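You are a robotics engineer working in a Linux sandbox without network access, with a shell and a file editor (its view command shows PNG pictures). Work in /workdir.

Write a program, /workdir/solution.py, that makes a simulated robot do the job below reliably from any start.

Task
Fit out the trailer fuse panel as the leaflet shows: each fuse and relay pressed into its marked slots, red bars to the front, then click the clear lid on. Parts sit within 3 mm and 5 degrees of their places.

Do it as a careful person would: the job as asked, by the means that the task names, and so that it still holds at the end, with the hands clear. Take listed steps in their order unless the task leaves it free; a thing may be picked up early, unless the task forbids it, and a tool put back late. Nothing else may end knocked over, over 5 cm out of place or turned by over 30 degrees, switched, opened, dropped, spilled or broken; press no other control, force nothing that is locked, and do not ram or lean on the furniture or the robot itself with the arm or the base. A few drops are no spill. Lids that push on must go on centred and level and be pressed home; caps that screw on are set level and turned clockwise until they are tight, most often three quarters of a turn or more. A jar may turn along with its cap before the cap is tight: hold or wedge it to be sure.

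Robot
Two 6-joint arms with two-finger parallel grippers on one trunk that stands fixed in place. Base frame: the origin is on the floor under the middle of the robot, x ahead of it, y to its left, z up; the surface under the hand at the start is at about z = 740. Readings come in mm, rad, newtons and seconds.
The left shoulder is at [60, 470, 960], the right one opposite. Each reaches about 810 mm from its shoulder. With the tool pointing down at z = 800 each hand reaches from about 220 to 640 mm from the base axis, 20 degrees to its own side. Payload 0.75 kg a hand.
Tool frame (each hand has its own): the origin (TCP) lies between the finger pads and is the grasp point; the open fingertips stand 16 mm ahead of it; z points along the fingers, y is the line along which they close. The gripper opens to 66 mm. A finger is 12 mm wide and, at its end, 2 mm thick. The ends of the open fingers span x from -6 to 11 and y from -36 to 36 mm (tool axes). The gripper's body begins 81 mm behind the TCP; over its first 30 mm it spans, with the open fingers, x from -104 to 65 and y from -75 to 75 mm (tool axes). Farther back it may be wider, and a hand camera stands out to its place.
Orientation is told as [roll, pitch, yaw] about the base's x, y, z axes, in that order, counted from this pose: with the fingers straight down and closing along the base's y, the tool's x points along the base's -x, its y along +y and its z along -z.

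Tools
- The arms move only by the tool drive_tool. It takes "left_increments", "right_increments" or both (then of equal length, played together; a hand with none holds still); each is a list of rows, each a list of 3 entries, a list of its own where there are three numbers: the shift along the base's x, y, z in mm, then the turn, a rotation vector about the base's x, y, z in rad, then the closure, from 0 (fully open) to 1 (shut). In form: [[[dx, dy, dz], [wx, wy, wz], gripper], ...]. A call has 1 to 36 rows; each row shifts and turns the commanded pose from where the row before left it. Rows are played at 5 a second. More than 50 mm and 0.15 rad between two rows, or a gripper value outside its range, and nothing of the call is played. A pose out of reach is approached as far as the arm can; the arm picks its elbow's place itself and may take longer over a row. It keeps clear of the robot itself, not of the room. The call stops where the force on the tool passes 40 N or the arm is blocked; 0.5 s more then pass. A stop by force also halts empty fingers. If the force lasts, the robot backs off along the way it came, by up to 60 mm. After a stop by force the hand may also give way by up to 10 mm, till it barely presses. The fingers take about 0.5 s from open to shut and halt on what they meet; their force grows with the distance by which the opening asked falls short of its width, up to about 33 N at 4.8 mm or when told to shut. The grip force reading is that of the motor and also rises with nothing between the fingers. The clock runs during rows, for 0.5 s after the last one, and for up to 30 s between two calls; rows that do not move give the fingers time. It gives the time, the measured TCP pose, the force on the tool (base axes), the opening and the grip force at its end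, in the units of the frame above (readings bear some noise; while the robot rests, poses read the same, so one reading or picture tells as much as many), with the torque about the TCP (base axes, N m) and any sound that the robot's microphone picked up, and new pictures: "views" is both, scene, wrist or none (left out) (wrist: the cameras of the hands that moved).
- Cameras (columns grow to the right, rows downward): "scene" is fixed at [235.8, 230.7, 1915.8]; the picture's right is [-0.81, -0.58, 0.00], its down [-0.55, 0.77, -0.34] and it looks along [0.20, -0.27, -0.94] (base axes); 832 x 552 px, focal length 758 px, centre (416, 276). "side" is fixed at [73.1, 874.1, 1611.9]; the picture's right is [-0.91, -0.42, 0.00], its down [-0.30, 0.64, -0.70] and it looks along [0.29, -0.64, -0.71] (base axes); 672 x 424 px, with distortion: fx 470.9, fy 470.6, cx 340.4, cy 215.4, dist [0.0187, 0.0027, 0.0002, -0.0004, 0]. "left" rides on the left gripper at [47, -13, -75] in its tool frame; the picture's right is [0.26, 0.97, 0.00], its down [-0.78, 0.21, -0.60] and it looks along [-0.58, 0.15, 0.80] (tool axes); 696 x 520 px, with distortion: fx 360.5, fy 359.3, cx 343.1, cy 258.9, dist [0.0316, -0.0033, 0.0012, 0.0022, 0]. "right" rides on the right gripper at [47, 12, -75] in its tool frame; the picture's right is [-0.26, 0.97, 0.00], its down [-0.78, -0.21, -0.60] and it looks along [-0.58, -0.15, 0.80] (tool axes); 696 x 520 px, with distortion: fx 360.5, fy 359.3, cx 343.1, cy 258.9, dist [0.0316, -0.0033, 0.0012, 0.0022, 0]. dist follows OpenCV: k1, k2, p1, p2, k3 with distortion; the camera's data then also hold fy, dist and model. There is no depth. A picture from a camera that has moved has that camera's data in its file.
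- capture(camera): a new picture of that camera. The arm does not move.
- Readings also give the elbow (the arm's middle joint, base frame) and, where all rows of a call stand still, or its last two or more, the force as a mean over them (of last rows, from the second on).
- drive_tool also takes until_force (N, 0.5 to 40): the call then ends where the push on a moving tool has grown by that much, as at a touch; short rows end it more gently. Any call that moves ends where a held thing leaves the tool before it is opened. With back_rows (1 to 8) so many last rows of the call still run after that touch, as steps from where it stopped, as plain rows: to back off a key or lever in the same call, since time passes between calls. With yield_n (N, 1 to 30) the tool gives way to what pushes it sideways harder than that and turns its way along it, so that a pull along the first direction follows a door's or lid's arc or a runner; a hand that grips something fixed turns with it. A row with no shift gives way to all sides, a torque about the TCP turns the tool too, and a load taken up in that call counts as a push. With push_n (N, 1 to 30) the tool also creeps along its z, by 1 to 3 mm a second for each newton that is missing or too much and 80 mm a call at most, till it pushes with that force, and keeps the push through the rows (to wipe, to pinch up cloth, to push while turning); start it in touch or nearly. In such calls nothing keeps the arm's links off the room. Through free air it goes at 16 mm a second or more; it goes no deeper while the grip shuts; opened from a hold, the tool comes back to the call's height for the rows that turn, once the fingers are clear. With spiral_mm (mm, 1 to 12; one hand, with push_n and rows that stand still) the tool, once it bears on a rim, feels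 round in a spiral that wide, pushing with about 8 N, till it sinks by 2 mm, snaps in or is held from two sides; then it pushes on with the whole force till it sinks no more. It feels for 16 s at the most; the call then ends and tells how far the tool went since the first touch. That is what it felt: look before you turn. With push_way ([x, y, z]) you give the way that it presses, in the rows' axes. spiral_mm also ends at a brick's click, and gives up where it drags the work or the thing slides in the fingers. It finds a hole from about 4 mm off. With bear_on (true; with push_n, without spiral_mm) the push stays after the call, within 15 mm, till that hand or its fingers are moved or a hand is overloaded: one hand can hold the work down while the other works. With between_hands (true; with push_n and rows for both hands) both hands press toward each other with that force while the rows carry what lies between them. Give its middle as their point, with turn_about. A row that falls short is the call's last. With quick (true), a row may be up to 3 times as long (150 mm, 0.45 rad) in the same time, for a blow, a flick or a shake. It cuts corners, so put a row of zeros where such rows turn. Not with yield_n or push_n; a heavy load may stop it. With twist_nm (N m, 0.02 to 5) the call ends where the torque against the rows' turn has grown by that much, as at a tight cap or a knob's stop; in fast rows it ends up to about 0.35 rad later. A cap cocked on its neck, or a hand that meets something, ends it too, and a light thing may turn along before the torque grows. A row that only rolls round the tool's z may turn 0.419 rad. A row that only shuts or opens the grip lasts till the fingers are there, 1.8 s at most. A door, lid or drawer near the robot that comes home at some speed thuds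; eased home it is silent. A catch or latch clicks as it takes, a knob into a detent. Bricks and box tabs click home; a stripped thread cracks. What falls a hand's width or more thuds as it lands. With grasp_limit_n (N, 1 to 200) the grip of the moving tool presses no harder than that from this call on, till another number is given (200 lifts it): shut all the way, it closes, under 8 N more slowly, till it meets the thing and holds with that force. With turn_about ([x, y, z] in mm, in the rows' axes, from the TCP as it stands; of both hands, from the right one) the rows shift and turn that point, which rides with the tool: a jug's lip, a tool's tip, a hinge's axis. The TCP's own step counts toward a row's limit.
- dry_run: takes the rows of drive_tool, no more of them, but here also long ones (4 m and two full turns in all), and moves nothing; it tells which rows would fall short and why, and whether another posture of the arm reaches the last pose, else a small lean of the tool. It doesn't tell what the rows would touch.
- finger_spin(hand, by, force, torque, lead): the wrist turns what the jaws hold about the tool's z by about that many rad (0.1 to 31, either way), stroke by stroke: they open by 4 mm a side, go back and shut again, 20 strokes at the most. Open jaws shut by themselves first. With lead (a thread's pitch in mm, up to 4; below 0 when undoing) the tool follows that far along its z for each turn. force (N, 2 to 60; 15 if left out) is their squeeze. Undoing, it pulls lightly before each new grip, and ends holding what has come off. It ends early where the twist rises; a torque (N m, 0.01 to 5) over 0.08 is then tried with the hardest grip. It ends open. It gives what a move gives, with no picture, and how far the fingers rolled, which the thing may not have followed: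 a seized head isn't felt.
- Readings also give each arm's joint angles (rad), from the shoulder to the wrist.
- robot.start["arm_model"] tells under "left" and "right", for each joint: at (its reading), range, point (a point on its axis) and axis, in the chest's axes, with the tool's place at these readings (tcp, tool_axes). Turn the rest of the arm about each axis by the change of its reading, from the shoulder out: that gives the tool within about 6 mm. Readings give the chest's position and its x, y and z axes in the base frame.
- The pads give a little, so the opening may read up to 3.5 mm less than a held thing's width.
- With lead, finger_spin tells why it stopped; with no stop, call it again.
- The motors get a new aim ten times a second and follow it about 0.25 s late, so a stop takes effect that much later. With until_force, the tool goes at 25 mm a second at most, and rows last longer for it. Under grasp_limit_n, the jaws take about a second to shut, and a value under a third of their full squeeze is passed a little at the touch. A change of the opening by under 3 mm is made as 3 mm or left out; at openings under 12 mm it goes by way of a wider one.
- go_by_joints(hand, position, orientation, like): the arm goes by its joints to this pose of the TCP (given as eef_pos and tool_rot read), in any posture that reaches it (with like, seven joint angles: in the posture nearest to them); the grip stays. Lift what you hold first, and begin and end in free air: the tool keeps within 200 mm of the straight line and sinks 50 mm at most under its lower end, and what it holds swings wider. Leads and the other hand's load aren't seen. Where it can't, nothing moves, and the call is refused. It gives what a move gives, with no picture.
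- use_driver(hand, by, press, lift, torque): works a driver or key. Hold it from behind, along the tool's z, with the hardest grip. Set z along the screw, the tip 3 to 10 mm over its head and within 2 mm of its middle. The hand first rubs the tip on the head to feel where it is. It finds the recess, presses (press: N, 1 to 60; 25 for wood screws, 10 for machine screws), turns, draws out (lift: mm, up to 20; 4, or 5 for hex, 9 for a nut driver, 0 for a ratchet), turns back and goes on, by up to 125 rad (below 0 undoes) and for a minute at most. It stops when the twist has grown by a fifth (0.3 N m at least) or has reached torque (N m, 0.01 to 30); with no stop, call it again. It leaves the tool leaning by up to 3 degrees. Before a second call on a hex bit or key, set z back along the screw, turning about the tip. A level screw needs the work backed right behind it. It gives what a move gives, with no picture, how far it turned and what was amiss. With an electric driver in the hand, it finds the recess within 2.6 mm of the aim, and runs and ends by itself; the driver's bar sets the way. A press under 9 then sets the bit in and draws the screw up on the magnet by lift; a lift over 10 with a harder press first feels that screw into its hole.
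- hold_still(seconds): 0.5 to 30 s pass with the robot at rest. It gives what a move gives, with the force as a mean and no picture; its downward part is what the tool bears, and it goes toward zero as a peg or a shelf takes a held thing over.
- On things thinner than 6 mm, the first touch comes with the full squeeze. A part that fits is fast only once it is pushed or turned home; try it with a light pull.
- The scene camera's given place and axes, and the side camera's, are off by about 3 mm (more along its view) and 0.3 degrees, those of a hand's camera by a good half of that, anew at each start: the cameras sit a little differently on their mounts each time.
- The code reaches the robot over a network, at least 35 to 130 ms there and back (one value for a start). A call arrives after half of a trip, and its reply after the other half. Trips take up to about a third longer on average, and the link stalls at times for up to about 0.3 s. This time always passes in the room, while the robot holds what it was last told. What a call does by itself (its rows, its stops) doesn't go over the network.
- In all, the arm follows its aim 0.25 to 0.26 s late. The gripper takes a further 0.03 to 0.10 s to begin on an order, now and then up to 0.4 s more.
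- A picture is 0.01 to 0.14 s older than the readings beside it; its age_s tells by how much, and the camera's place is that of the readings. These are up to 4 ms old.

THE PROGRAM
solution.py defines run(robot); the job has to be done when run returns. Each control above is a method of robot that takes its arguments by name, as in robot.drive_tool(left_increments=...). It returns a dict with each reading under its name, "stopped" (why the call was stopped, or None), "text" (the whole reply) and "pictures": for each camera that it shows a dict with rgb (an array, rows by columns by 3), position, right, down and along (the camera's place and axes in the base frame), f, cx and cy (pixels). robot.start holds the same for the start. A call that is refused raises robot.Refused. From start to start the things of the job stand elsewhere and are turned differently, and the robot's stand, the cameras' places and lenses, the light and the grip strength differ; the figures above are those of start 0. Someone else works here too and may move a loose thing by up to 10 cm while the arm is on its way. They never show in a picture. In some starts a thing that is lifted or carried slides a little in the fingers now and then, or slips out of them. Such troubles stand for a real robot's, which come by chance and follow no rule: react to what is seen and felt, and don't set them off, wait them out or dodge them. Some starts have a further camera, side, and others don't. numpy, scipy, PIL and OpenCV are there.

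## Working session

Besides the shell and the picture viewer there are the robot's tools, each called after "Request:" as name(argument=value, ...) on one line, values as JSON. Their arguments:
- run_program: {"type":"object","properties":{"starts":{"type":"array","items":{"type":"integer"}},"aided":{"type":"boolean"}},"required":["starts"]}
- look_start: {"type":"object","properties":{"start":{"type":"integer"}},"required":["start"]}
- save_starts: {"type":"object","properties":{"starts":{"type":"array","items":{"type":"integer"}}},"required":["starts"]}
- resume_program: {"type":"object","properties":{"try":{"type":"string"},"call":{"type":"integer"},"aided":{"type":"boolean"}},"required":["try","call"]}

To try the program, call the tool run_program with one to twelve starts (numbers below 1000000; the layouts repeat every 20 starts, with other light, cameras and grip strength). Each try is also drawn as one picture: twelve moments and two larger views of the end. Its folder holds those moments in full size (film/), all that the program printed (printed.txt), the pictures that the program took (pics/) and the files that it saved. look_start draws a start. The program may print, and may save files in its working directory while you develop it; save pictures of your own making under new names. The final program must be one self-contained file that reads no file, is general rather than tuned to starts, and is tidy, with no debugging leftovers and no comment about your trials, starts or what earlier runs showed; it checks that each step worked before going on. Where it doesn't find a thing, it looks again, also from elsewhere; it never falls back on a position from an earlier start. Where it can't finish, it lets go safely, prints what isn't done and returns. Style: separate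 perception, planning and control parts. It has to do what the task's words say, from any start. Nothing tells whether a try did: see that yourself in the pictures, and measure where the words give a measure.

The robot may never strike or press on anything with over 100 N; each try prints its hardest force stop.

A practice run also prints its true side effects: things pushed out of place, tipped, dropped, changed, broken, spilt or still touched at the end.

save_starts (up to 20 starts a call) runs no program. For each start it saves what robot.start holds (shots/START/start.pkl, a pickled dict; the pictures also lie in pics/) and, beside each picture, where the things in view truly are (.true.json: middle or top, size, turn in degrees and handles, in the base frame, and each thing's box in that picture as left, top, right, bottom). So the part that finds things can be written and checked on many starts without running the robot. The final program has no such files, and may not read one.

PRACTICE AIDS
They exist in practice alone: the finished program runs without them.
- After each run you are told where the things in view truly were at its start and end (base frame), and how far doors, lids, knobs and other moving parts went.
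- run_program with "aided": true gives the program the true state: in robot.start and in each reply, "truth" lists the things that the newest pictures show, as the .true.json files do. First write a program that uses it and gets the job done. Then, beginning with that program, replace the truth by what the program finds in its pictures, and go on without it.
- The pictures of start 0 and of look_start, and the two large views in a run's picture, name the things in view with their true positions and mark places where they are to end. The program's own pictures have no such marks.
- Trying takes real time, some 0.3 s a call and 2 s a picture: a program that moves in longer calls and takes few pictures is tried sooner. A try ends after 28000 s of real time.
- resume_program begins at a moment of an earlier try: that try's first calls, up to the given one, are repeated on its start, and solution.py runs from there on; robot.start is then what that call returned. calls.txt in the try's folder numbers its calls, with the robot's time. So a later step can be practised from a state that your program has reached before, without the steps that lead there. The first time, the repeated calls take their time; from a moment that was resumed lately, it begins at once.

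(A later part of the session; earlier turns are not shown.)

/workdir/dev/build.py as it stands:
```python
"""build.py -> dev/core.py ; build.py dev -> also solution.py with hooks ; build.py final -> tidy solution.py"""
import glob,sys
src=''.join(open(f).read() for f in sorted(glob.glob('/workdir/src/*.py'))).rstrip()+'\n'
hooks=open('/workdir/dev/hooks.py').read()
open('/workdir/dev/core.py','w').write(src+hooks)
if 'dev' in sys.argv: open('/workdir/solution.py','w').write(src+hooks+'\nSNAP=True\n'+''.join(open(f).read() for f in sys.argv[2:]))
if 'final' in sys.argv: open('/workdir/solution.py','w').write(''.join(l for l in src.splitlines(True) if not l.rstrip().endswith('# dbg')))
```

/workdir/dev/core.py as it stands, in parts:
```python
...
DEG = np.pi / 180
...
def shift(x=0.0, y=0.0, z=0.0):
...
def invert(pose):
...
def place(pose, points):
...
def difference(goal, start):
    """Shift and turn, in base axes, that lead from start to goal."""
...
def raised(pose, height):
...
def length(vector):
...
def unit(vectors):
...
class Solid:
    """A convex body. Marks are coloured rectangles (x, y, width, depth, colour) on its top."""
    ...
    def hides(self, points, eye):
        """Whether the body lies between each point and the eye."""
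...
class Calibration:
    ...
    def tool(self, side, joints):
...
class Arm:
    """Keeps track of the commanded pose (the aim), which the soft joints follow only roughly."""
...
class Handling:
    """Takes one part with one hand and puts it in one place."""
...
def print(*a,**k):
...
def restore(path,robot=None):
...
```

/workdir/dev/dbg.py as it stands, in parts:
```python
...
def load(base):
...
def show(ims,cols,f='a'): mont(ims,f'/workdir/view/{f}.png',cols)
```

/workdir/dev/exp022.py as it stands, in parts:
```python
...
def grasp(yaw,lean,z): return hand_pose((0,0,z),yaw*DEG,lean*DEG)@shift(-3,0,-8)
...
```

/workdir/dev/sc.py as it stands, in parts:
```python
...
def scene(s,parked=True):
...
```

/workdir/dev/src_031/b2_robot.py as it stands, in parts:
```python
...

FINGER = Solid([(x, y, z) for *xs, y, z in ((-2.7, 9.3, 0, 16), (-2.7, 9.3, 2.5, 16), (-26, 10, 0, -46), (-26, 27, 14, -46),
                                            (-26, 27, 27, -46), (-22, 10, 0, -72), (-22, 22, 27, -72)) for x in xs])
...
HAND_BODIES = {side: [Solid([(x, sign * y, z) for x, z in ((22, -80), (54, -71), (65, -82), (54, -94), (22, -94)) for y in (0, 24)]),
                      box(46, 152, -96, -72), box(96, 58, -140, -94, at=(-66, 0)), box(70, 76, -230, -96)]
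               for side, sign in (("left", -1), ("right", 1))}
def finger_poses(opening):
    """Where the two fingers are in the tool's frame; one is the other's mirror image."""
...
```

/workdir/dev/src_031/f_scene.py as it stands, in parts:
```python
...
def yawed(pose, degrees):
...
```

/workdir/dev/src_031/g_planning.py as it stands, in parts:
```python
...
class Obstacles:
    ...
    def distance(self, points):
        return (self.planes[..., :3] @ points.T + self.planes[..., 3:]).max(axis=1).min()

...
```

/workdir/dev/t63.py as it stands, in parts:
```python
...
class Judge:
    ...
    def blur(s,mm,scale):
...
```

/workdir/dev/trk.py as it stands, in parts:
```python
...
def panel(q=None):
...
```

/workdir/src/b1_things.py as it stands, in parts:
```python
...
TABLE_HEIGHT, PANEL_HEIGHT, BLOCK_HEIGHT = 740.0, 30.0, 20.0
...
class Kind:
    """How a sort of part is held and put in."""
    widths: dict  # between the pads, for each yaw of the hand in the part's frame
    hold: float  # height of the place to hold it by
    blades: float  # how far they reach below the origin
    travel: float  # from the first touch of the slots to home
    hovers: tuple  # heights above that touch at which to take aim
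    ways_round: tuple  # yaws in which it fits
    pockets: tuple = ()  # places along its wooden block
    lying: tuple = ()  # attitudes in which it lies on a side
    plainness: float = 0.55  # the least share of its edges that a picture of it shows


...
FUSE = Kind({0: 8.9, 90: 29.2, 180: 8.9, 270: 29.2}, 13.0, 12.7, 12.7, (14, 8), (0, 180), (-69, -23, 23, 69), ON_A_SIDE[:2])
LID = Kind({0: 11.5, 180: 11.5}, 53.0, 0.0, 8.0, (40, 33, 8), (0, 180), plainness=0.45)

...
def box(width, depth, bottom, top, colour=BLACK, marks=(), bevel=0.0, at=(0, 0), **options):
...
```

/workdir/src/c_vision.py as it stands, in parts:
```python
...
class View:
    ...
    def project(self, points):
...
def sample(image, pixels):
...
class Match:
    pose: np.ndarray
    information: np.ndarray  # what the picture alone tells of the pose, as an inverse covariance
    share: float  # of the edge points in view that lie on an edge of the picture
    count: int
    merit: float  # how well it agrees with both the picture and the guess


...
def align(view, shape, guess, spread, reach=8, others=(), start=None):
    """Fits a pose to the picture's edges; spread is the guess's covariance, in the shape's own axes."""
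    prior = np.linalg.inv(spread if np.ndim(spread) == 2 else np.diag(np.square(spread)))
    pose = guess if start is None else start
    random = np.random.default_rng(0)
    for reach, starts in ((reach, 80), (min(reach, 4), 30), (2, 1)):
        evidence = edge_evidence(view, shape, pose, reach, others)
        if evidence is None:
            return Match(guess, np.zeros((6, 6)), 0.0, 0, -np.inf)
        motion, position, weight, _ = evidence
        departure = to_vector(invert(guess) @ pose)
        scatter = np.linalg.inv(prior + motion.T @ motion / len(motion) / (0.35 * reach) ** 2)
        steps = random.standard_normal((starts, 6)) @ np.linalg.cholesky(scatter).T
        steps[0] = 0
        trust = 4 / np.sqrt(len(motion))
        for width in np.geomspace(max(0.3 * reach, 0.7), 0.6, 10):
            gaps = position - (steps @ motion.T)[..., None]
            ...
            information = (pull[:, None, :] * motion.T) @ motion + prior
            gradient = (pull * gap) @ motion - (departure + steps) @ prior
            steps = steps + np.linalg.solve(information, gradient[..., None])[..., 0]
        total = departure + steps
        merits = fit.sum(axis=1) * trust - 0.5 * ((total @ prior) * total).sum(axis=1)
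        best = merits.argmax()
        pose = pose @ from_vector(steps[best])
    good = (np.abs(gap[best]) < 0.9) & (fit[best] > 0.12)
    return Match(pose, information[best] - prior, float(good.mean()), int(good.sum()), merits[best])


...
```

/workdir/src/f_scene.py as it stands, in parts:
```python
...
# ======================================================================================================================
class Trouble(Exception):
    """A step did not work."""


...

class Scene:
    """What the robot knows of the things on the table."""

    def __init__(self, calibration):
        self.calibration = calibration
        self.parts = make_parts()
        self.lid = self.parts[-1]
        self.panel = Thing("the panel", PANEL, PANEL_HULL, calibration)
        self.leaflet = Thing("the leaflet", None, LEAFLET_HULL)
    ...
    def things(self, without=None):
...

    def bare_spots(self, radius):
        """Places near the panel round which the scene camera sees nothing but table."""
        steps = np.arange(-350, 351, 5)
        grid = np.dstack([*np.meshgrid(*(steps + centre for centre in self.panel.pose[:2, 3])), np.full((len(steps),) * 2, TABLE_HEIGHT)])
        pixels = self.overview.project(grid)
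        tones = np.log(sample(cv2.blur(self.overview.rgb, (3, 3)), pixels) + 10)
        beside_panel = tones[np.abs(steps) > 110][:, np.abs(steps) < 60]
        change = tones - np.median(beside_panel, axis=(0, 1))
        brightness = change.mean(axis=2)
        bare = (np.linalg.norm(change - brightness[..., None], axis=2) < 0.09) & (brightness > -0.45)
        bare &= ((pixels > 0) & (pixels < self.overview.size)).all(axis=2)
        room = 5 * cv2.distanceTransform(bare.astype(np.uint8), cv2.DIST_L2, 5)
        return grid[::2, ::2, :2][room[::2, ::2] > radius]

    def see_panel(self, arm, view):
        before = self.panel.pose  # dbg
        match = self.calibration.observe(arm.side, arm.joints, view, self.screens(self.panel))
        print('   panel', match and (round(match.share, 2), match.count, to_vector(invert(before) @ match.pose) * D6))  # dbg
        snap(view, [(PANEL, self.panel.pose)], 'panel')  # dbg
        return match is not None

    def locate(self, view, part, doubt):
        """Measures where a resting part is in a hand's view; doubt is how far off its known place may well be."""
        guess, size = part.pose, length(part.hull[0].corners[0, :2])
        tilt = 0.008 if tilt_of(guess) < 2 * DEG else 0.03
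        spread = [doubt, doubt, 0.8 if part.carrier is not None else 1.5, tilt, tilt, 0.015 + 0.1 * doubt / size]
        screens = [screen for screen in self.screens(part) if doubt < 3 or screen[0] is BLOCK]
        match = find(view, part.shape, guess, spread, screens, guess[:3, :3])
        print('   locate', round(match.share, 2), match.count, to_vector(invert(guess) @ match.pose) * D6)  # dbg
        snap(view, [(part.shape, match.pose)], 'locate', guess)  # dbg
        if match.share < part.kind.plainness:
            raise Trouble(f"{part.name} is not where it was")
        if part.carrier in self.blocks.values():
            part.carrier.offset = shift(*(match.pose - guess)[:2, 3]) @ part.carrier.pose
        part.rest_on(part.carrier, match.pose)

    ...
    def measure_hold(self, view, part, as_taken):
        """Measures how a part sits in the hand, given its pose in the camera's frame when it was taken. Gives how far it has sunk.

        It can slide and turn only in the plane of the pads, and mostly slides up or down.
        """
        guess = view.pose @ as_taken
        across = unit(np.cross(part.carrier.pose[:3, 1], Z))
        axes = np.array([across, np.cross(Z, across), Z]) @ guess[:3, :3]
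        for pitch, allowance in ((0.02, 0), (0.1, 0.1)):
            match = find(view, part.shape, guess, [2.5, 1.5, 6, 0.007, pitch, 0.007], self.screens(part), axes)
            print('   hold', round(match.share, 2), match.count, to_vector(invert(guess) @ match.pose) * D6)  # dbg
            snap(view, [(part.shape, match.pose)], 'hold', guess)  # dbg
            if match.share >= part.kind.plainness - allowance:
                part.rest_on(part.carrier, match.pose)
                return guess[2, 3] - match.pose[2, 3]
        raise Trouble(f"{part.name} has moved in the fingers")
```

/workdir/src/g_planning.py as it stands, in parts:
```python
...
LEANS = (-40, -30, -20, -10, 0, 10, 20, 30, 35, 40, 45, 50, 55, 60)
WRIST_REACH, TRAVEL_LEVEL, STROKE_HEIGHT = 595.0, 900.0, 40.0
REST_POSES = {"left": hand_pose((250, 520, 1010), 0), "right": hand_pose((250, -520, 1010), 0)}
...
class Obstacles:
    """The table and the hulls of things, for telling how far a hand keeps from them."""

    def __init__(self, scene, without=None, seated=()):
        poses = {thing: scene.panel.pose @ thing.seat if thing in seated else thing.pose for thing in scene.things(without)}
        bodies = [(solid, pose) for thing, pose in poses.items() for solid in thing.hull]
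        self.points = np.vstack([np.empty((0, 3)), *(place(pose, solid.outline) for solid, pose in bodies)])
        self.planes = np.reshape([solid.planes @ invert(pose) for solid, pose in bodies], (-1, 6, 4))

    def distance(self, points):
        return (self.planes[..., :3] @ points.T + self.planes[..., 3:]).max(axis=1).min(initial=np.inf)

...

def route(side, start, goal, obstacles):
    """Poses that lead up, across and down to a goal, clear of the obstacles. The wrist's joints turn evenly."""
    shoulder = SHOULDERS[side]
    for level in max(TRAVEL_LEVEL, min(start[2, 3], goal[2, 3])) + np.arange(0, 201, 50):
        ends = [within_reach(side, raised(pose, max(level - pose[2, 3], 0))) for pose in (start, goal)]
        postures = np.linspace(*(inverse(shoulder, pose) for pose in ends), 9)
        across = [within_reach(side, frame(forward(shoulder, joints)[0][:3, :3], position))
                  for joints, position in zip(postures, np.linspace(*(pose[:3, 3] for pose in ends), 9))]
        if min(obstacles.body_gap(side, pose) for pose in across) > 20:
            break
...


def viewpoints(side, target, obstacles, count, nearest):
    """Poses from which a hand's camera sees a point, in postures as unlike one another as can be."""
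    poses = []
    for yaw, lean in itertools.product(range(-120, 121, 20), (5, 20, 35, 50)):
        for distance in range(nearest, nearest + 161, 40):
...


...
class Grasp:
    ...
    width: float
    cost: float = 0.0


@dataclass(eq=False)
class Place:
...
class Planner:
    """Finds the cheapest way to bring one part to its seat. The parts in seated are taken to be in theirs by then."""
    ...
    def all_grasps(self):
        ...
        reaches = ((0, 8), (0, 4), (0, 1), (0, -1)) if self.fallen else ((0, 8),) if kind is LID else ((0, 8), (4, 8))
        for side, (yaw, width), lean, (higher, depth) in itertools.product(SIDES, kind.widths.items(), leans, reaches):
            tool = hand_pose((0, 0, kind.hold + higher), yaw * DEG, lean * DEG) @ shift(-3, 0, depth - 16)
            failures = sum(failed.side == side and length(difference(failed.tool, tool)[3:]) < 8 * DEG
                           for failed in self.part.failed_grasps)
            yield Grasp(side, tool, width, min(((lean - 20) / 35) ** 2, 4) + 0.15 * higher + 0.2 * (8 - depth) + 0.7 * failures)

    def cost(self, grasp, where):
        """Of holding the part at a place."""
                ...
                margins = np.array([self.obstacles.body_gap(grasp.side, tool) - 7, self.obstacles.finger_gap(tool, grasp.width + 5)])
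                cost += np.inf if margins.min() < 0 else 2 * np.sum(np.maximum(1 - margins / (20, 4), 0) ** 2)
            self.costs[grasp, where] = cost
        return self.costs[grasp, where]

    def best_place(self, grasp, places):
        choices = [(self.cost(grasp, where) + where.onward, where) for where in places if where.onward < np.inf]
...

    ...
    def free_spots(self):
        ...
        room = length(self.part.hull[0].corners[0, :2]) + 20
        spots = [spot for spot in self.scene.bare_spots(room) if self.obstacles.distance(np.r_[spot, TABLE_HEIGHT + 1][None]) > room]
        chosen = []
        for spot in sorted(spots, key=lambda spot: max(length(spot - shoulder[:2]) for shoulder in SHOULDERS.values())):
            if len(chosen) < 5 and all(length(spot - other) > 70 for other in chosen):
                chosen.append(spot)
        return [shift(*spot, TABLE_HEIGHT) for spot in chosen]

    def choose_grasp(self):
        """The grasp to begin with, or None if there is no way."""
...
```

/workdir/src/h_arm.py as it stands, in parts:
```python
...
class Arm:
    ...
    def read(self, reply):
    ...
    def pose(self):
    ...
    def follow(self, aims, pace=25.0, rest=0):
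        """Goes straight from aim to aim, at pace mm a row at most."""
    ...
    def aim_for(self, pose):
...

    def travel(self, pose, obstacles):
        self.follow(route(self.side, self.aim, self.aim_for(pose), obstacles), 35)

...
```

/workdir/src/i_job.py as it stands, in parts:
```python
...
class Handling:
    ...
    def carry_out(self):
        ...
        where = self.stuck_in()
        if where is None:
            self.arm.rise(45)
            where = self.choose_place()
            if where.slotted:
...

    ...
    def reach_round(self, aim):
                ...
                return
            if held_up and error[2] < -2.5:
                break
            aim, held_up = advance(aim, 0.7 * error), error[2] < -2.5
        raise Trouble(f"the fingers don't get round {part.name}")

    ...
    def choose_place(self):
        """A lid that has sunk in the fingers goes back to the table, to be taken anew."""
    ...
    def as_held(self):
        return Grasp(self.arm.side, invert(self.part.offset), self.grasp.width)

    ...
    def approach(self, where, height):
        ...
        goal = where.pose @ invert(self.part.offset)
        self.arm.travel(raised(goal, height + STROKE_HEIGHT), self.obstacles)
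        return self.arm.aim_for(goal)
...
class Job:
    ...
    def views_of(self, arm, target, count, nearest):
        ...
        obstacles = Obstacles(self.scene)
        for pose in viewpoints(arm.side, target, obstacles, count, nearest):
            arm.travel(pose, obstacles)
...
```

```bash
cd /workdir; cp -r src dev/src_033; python3 - <<'E'
import re
def sub(f,a,b):
    s=open('src/'+f).read(); assert s.count(a)==1,(f,a,s.count(a)); open('src/'+f,'w').write(s.replace(a,b))
# stand
sub('b2_robot.py','FINGER = Solid(','STAND = box(280, 1400, TABLE_HEIGHT, 825, at=(40, 0))  # the part of it that the hands come near\nFINGER = Solid(')
sub('g_planning.py','''        bodies = [(solid, pose) for thing, pose in poses.items() for solid in thing.hull]
        self.points = np.vstack([np.empty((0, 3)), *(place(pose, solid.outline) for solid, pose in bodies)])
        self.planes = np.reshape([solid.planes @ invert(pose) for solid, pose in bodies], (-1, 6, 4))
''','''        bodies = [(STAND, np.eye(4))] + [(solid, pose) for thing, pose in poses.items() for solid in thing.hull]
        self.points = np.vstack([place(pose, solid.outline) for solid, pose in bodies])
        self.planes = np.array([solid.planes @ invert(pose) for solid, pose in bodies])
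''')
sub('g_planning.py','.max(axis=1).min(initial=np.inf)','.max(axis=1).min()')
sub('g_planning.py','"""The table and the hulls of things,','"""The table, the robot\'s stand and the hulls of things,')
# carrying level
sub('g_planning.py','WRIST_REACH, TRAVEL_LEVEL, STROKE_HEIGHT = 595.0, 900.0, 40.0','WRIST_REACH, STROKE_HEIGHT = 595.0, 40.0\nTRAVEL_LEVEL, LOW_LEVEL = 900.0, 858.0  # small parts are carried low, as they would bounce far')
sub('g_planning.py','def route(side, start, goal, obstacles):','def route(side, start, goal, obstacles, lowest):')
sub('g_planning.py','max(TRAVEL_LEVEL, min(start[2, 3], goal[2, 3]))','max(lowest, min(start[2, 3], goal[2, 3]))')
sub('h_arm.py','''    def travel(self, pose, obstacles):
        self.follow(route(self.side, self.aim, self.aim_for(pose), obstacles), 35)''','''    def travel(self, pose, obstacles, level=TRAVEL_LEVEL):
        self.follow(route(self.side, self.aim, self.aim_for(pose), obstacles, level), 35)''')
sub('i_job.py','self.arm.travel(raised(goal, height + STROKE_HEIGHT), self.obstacles)','self.arm.travel(raised(goal, height + STROKE_HEIGHT), self.obstacles, TRAVEL_LEVEL if self.part.kind is LID else LOW_LEVEL)')
# viewpoints
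sub('g_planning.py','def viewpoints(side, target, obstacles, count, nearest):','def viewpoints(side, target, obstacles, count, nearest, random):')
sub('g_planning.py','itertools.product(range(-120, 121, 20), (5, 20, 35, 50))','itertools.product(np.arange(-130, 111, 20) + random.uniform(0, 20), (5, 20, 35, 50))')
sub('i_job.py','viewpoints(arm.side, target, obstacles, count, nearest)','viewpoints(arm.side, target, obstacles, count, nearest, self.scene.random)')
# slack
sub('g_planning.py','''    cost: float = 0.0

''','''    cost: float = 0.0
    slack: float = 0.0  # how far the gaps round the hand may fall short

''')
sub('g_planning.py','cost += np.inf if margins.min() < 0 else 2 * np.sum(np.maximum(1 - margins / (20, 4), 0) ** 2)\n',
'''cost += np.inf if margins.min() < -grasp.slack else 2 * np.sum(np.maximum(1 - margins / (20, 4), 0) ** 2)
            if cost < np.inf and where.carrier is None:
                cost += self.risk(grasp, tool)
''')
sub('g_planning.py','''    def best_place(self''','''    def risk(self, grasp, tool):
        """The cost of bringing the hand low over spots at which something unknown may stand."""
        spots = self.doubtful_spots[np.linalg.norm(self.doubtful_spots - tool[:3, 3], axis=1) < 250]
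        bodies = [(solid, tool) for solid in HAND_BODIES[grasp.side]] + [(FINGER, tool @ pose) for pose in finger_poses(grasp.width + 12)]
        return 0.8 * np.sqrt(sum(np.sum(solid.distance(place(invert(pose), spots)) < 5) for solid, pose in bodies))

    @cached_property
    def doubtful_spots(self):
        spots = self.scene.doubtful_spots()
        return np.vstack([spots + height * Z for height in (15, 40, 75)])

    def best_place(self''')
sub('i_job.py','return Grasp(self.arm.side, invert(self.part.offset), self.grasp.width)','return Grasp(self.arm.side, invert(self.part.offset), self.grasp.width, slack=3.0)')
sub('i_job.py','''        if where is None:
            raise Trouble(f"{part.name} can't be put''','''        if where is None:
            self.tries = self.TRIES_WITH_ONE_GRASP
            raise Trouble(f"{part.name} can't be put''')
# failed grasps
sub('g_planning.py','''            failures = sum(failed.side == side and length(difference(failed.tool, tool)[3:]) < 8 * DEG
                           for failed in self.part.failed_grasps)
''','''            failures = sum(max(np.exp(-(length(difference(failed.tool, way @ tool)[3:]) / 0.25) ** 2) for way in ways)
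                           for failed in self.part.failed_grasps if failed.side == side)
''')
sub('g_planning.py','''        for side, (yaw, width), lean, (higher''','''        ways = yawed(np.eye(4), kind.ways_round)
        for side, (yaw, width), lean, (higher''')
sub('i_job.py','''            if held_up and error[2] < -2.5:
                break
''','''            if error[2] < (-2.5 if held_up else -9):
                break
''')
sub('i_job.py','''        raise Trouble(f"the fingers don't get round''','''        part.failed_grasps += [self.grasp] * 2
        raise Trouble(f"the fingers don't get round''')
# table map
s=open('src/f_scene.py').read(); a=s.index('    def bare_spots'); b=s.index('    def see_panel')
s=s[:a]+'''    def table_map(self):
        """A grid of points on the table round the panel, and whether the scene camera sees bare table at each."""
        steps = np.arange(-600, 601, 5)
        grid = np.dstack([*np.meshgrid(*(steps + centre for centre in self.panel.pose[:2, 3])), np.full((len(steps),) * 2, TABLE_HEIGHT)])
        pixels = self.overview.project(grid)
        tones = np.log(sample(cv2.blur(self.overview.rgb, (3, 3)), pixels) + 10)
        beside_panel = tones[np.abs(np.abs(steps) - 230) < 120][:, np.abs(steps) < 60]
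        change = tones - np.median(beside_panel, axis=(0, 1))
        brightness = change.mean(axis=2)
        bare = (np.linalg.norm(change - brightness[..., None], axis=2) < 0.09) & (brightness > -0.45)
        return grid, bare & ((pixels > 0) & (pixels < self.overview.size)).all(axis=2)

    def bare_spots(self, radius):
        """Spots with that much bare table round them."""
        grid, bare = self.table_map()
        return grid[::2, ::2][room_in(bare)[::2, ::2] > radius]

    def doubtful_spots(self):
        """Spots near which the scene camera shows neither bare table nor a thing of the job."""
        grid, known = self.table_map()
        known |= grid[..., 0] < np.percentile(grid[known][:, 0], 1) + 10
        for thing in self.things():
            back = invert(thing.pose)
            for solid in thing.hull:
                known[~known] = solid.hides(place(back, grid[~known] - Z), place(back, self.overview.pose[:3, 3]))
        return grid[::2, ::2][room_in(room_in(~known) < 8)[::2, ::2] < 18]

'''+s[b:]
s=s.replace('''class Scene:''','''def room_in(area):
    """For each cell of the table's map, the distance to the nearest one outside an area."""
    return 5 * cv2.distanceTransform(area.astype(np.uint8), cv2.DIST_L2, 5)


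class Scene:''')
open('src/f_scene.py','w').write(s)
sub('g_planning.py','self.obstacles.distance(np.r_[spot, TABLE_HEIGHT + 1][None]) > room]','self.obstacles.distance(spot[None] + Z) > room]')
sub('g_planning.py','length(spot - shoulder[:2])','length(spot - shoulder)')
sub('g_planning.py','[shift(*spot, TABLE_HEIGHT) for spot in chosen]','[shift(*spot) for spot in chosen]')
# lid's ends
sub('c_vision.py','''    count: int
''','''    end_share: float  # the same for the edges that fix its place along its x
    count: int
''')
sub('c_vision.py','np.zeros((6, 6)), 0.0, 0, -np.inf','np.zeros((6, 6)), 0.0, 0.0, 0, -np.inf')
sub('c_vision.py','''    return Match(pose, information[best] - prior, float(good.mean()), int(good.sum()), merits[best])''',
'''    end_share = np.average(good, weights=unit(motion[:, :2])[:, 0] ** 2 + 1e-6)
    return Match(pose, information[best] - prior, good.mean(), end_share, good.sum(), merits[best])''')
sub('f_scene.py','''        if match.share < part.kind.plainness:
            raise Trouble(f"{part.name} is not where''','''        if match.share < LEAST_SHARE or (part.kind is LID and doubt > 3 and match.end_share < 0.48):
            raise Trouble(f"{part.name} is not where''')
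sub('f_scene.py','match.share >= part.kind.plainness - allowance','match.share >= LEAST_SHARE - allowance')
sub('f_scene.py','''class Trouble(Exception):''','''LEAST_SHARE = 0.55  # of a part's edges that a picture must show


class Trouble(Exception):''')
sub('f_scene.py',"print('   locate', round(match.share, 2), match.count,","print('   locate', round(match.share, 2), match.count, round(match.end_share, 2),")
sub('b1_things.py','    plainness: float = 0.55  # the least share of its edges that a picture of it shows\n','')
sub('b1_things.py',', plainness=0.45)',')')
E
python3 dev/build.py; cat > dev/t74.py <<'E'
from rv import *
ims=[]
for run,st in (('runs/033_start46',225),('runs/033_start49',169),('runs/033_start43',239),('runs/033_start47',241)):
    job=restore(f'{run}/state{st}.pkl'); sc=job.scene
    im=sc.overview.rgb[:,:,::-1].astype(np.uint8).copy()
    t=time.time(); sp=sc.doubtful_spots()
    for p in sc.overview.project(sp): cv2.circle(im,tuple(np.round(p).astype(int).tolist()),1,(0,0,255),-1)
    ims.append(im)
    if run.endswith('46'):
        part=[p for p in sc.parts if '40' in p.name][0]; part.failed_grasps=[]
        for k in range(4):
            t=time.time(); P=Planner(sc,part); g=P.choose_grasp(); tool=part.pose@g.tool
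            print(g.side,tool[:3,2].round(2).tolist(),round(P.risk(g,tool),1),round(g.cost,1),round(P.cost(g,P.here),1),P.choose_place(g).final,round(time.time()-t))
            part.failed_grasps+=[g]*3
show(ims,2)
E
python3 dev/t74.py
```

```text
left [-0.36, 0.54, -0.76] 4.9 2.5 6.7 True 11
left [-0.36, 0.54, -0.76] 4.9 4.6 6.7 True 12
left [-0.36, 0.54, -0.76] 4.9 6.7 6.7 True 12
left [-0.43, 0.64, -0.64] 4.6 4.7 7.7 True 12
```

View /workdir/view/a.png

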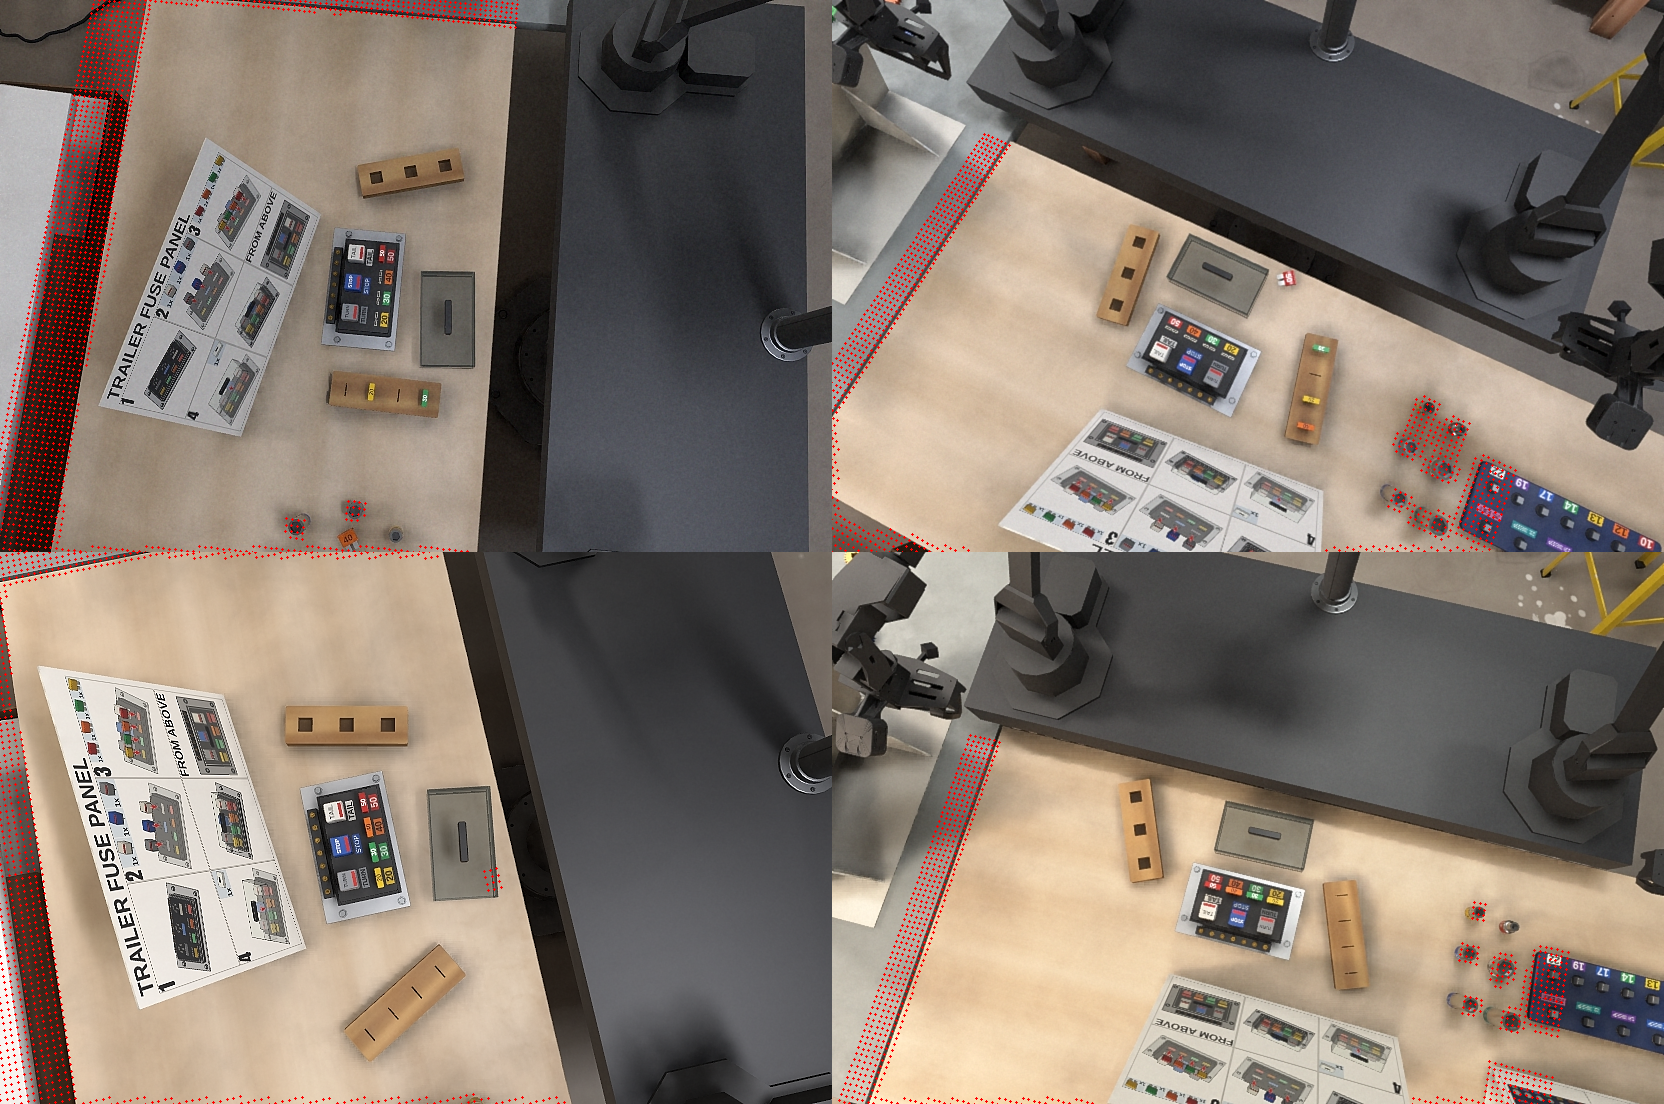

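```bash
cd /workdir; sed -i 's/room_in(room_in(~known) < 8)/room_in(room_in(~known) < 6)/' src/f_scene.py; sed -i 's/return 0.8 \* np.sqrt(sum(np.sum(solid.distance/return 2 * np.sqrt(sum(np.sum(solid.distance/; s/if cost < np.inf and where.carrier is None:/if cost < np.inf and where.carrier is None and self.part.kind is not LID:/' src/g_planning.py; python3 dev/build.py; cat > dev/t75.py <<'E'
from rv import *
run='runs/033_start46'
job=restore(f'{run}/state225.pkl'); sc=job.scene
L=pickle.load(open(run+'/log.pkl','rb')); S={}
for e in L:
    if e[0] in('drive_tool','capture') and 209<e[1]<226:
        for t in e[3].get('truth') or []:
            if 'socket' in t['name'] and 'banded' in t['name']: S[tuple(np.round(np.array(t['centre'][:2])/20))]=t
print([(t['centre'],t['size'][0]) for t in S.values()])
pts=np.vstack([[np.array(t['centre'])+(t['size'][0]/2*np.cos(a),t['size'][0]/2*np.sin(a),h*t['size'][2]/2) for a in np.arange(12)*.524 for h in(-1,0,.5,1)] for t in S.values()])
part=[p for p in sc.parts if '40' in p.name][0]; part.failed_grasps=[]
P=Planner(sc,part); places=P.seats+P.stopovers; R=[]
for g in P.grasps:
    c=P.cost(g,P.here)
    if c==np.inf: continue
    tool=part.pose@g.tool; o,w=P.best_place(g,places)
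    bodies=[(s,tool) for s in HAND_BODIES[g.side]]+[(FINGER,tool@p) for p in finger_poses(g.width+8)]
    gap=min(s.distance(place(invert(p),pts)).min() for s,p in bodies)
    R.append((g.cost+c+o,g.side,tool[:3,2].round(2).tolist(),round(g.cost,1),round(c,1),round(P.risk(g,tool),1),round(o,1),w and w.final,round(gap,1)))
R.sort(key=lambda r:r[0])
for r in R[:14]: print(r)
print('best gaps'); [print(r) for r in sorted(R,key=lambda r:-r[-1])[:5]]
E
python3 dev/t75.py | sed 's/np.float64//g'
```

```text
[([420.0, 450.0, 759.0], 23.0), ([410.0, 385.0, 759.0], 23.0), ([495.0, 445.0, 759.0], 32.0), ([482.0, 351.0, 759.0], 25.0), ([580.0, 450.0, 778.0], 30.0), ([570.0, 380.0, 778.0], 25.0), ([573.0, 382.0, 780.0], 25.0), ([487.0, 347.0, 759.0], 25.0)]
((21.791983475534966), 'left', [-0.36, 0.54, -0.76], 2.5, (14.8), (13.0), (4.5), True, (-11.9))
((26.049597593814543), 'left', [-0.43, 0.64, -0.64], 4.7, (15.3), (12.2), (6.0), True, (-11.9))
((28.11604106088825), 'left', [-0.14, 0.22, -0.97], 4.3, (11.5), (11.5), (12.4), False, (-1.8))
((28.244712800749525), 'left', [0.01, 0.01, -1.0], 5.4, (10.8), (10.8), (12.0), False, (-2.4))
((28.348789787752345), 'left', [0.01, 0.01, -1.0], 5.8, (10.6), (10.6), (12.0), False, (-1.8))
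((28.531515282216844), 'left', [0.01, 0.01, -1.0], 5.8, (10.8), (10.8), (12.0), False, (-3.9))
((28.605452900665917), 'left', [0.01, 0.01, -1.0], 5.4, (11.2), (11.1), (12.0), False, (-4.7))
((29.09083441655921), 'left', [-0.32, 0.48, -0.82], 2.8, (13.4), (12.8), (12.9), False, (-9.4))
((29.10856880995567), 'left', [-0.14, 0.22, -0.97], 5.8, (11.0), (11.0), (12.3), False, (1.0))
((29.147292250459877), 'left', [-0.14, 0.22, -0.97], 3.9, (12.4), (11.8), (12.9), False, (-2.5))
((29.35007400815318), 'left', [-0.28, 0.42, -0.87], 3.1, (13.5), (13.1), (12.8), False, (-8.6))
((30.128022442838855), 'left', [-0.14, 0.22, -0.97], 5.4, (11.8), (11.1), (12.9), False, (0.5))
((30.457073313519462), 'left', [0.15, -0.21, -0.97], 5.8, (12.5), (12.3), (12.1), False, (-6.0))
((30.862581796079695), 'left', [0.01, 0.01, -1.0], 4.8, (12.5), (10.8), (13.5), False, (-3.2))
best gaps
((29.10856880995567), 'left', [-0.14, 0.22, -0.97], 5.8, (11.0), (11.0), (12.3), False, (1.0))
((30.128022442838855), 'left', [-0.14, 0.22, -0.97], 5.4, (11.8), (11.1), (12.9), False, (0.5))
((28.11604106088825), 'left', [-0.14, 0.22, -0.97], 4.3, (11.5), (11.5), (12.4), False, (-1.8))
((28.348789787752345), 'left', [0.01, 0.01, -1.0], 5.8, (10.6), (10.6), (12.0), False, (-1.8))
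((28.244712800749525), 'left', [0.01, 0.01, -1.0], 5.4, (10.8), (10.8), (12.0), False, (-2.4))
```

```bash
cd /workdir; python3 - <<'E'
s=open('src/g_planning.py').read()
a='return 2 * np.sqrt(sum(np.sum(solid.distance(place(invert(pose), spots)) < 5) for solid, pose in bodies))'
assert a in s
open('src/g_planning.py','w').write(s.replace(a,'return 0.6 * sum(np.sum(solid.distance(place(invert(pose), spots)) < 5) for solid, pose in bodies)'))
E
cat > dev/x_slip.py <<'E'

# experiment: the gripper is opened at a random moment of some carries, to exercise the recovery
DROP=dict(rows=None,rng=None,done=set(),p=.5)
_play=Arm.play; _pick=Handling.pick
def _xplay(s,aims,views='none'):
    if DROP['rows'] is not None and s.closure==1:
        DROP['rows']-=len(aims)
        if DROP['rows']<0:
            k=len(aims)+DROP['rows']; DROP['rows']=None
            if k>0: _play(s,aims[:k])
            s.closure=float(1-(s.opening+9)/66); _play(s,[s.aim]*3)
            s.closure=1.; _play(s,[s.aim]*4)
            raise Trouble('it was let go on purpose at %s'%s.pose[:3,3].round())
    _play(s,aims,views)
def _xpick(s):
    _pick(s)
    if DROP['rng'] is None: DROP['rng']=np.random.default_rng(int(abs(s.arm.robot.start['left_eef_pos'][0])*10+abs(s.arm.robot.start['right_eef_pos'][1])*1000))
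    if s.part.name not in DROP['done']:
        DROP['done'].add(s.part.name)
        if DROP['rng'].random()<DROP['p']: DROP['rows']=int(DROP['rng'].integers(4,42))
Arm.play=_xplay; Handling.pick=_xpick
E
python3 dev/build.py dev dev/x_slip.py
```

```text
(no output)
```

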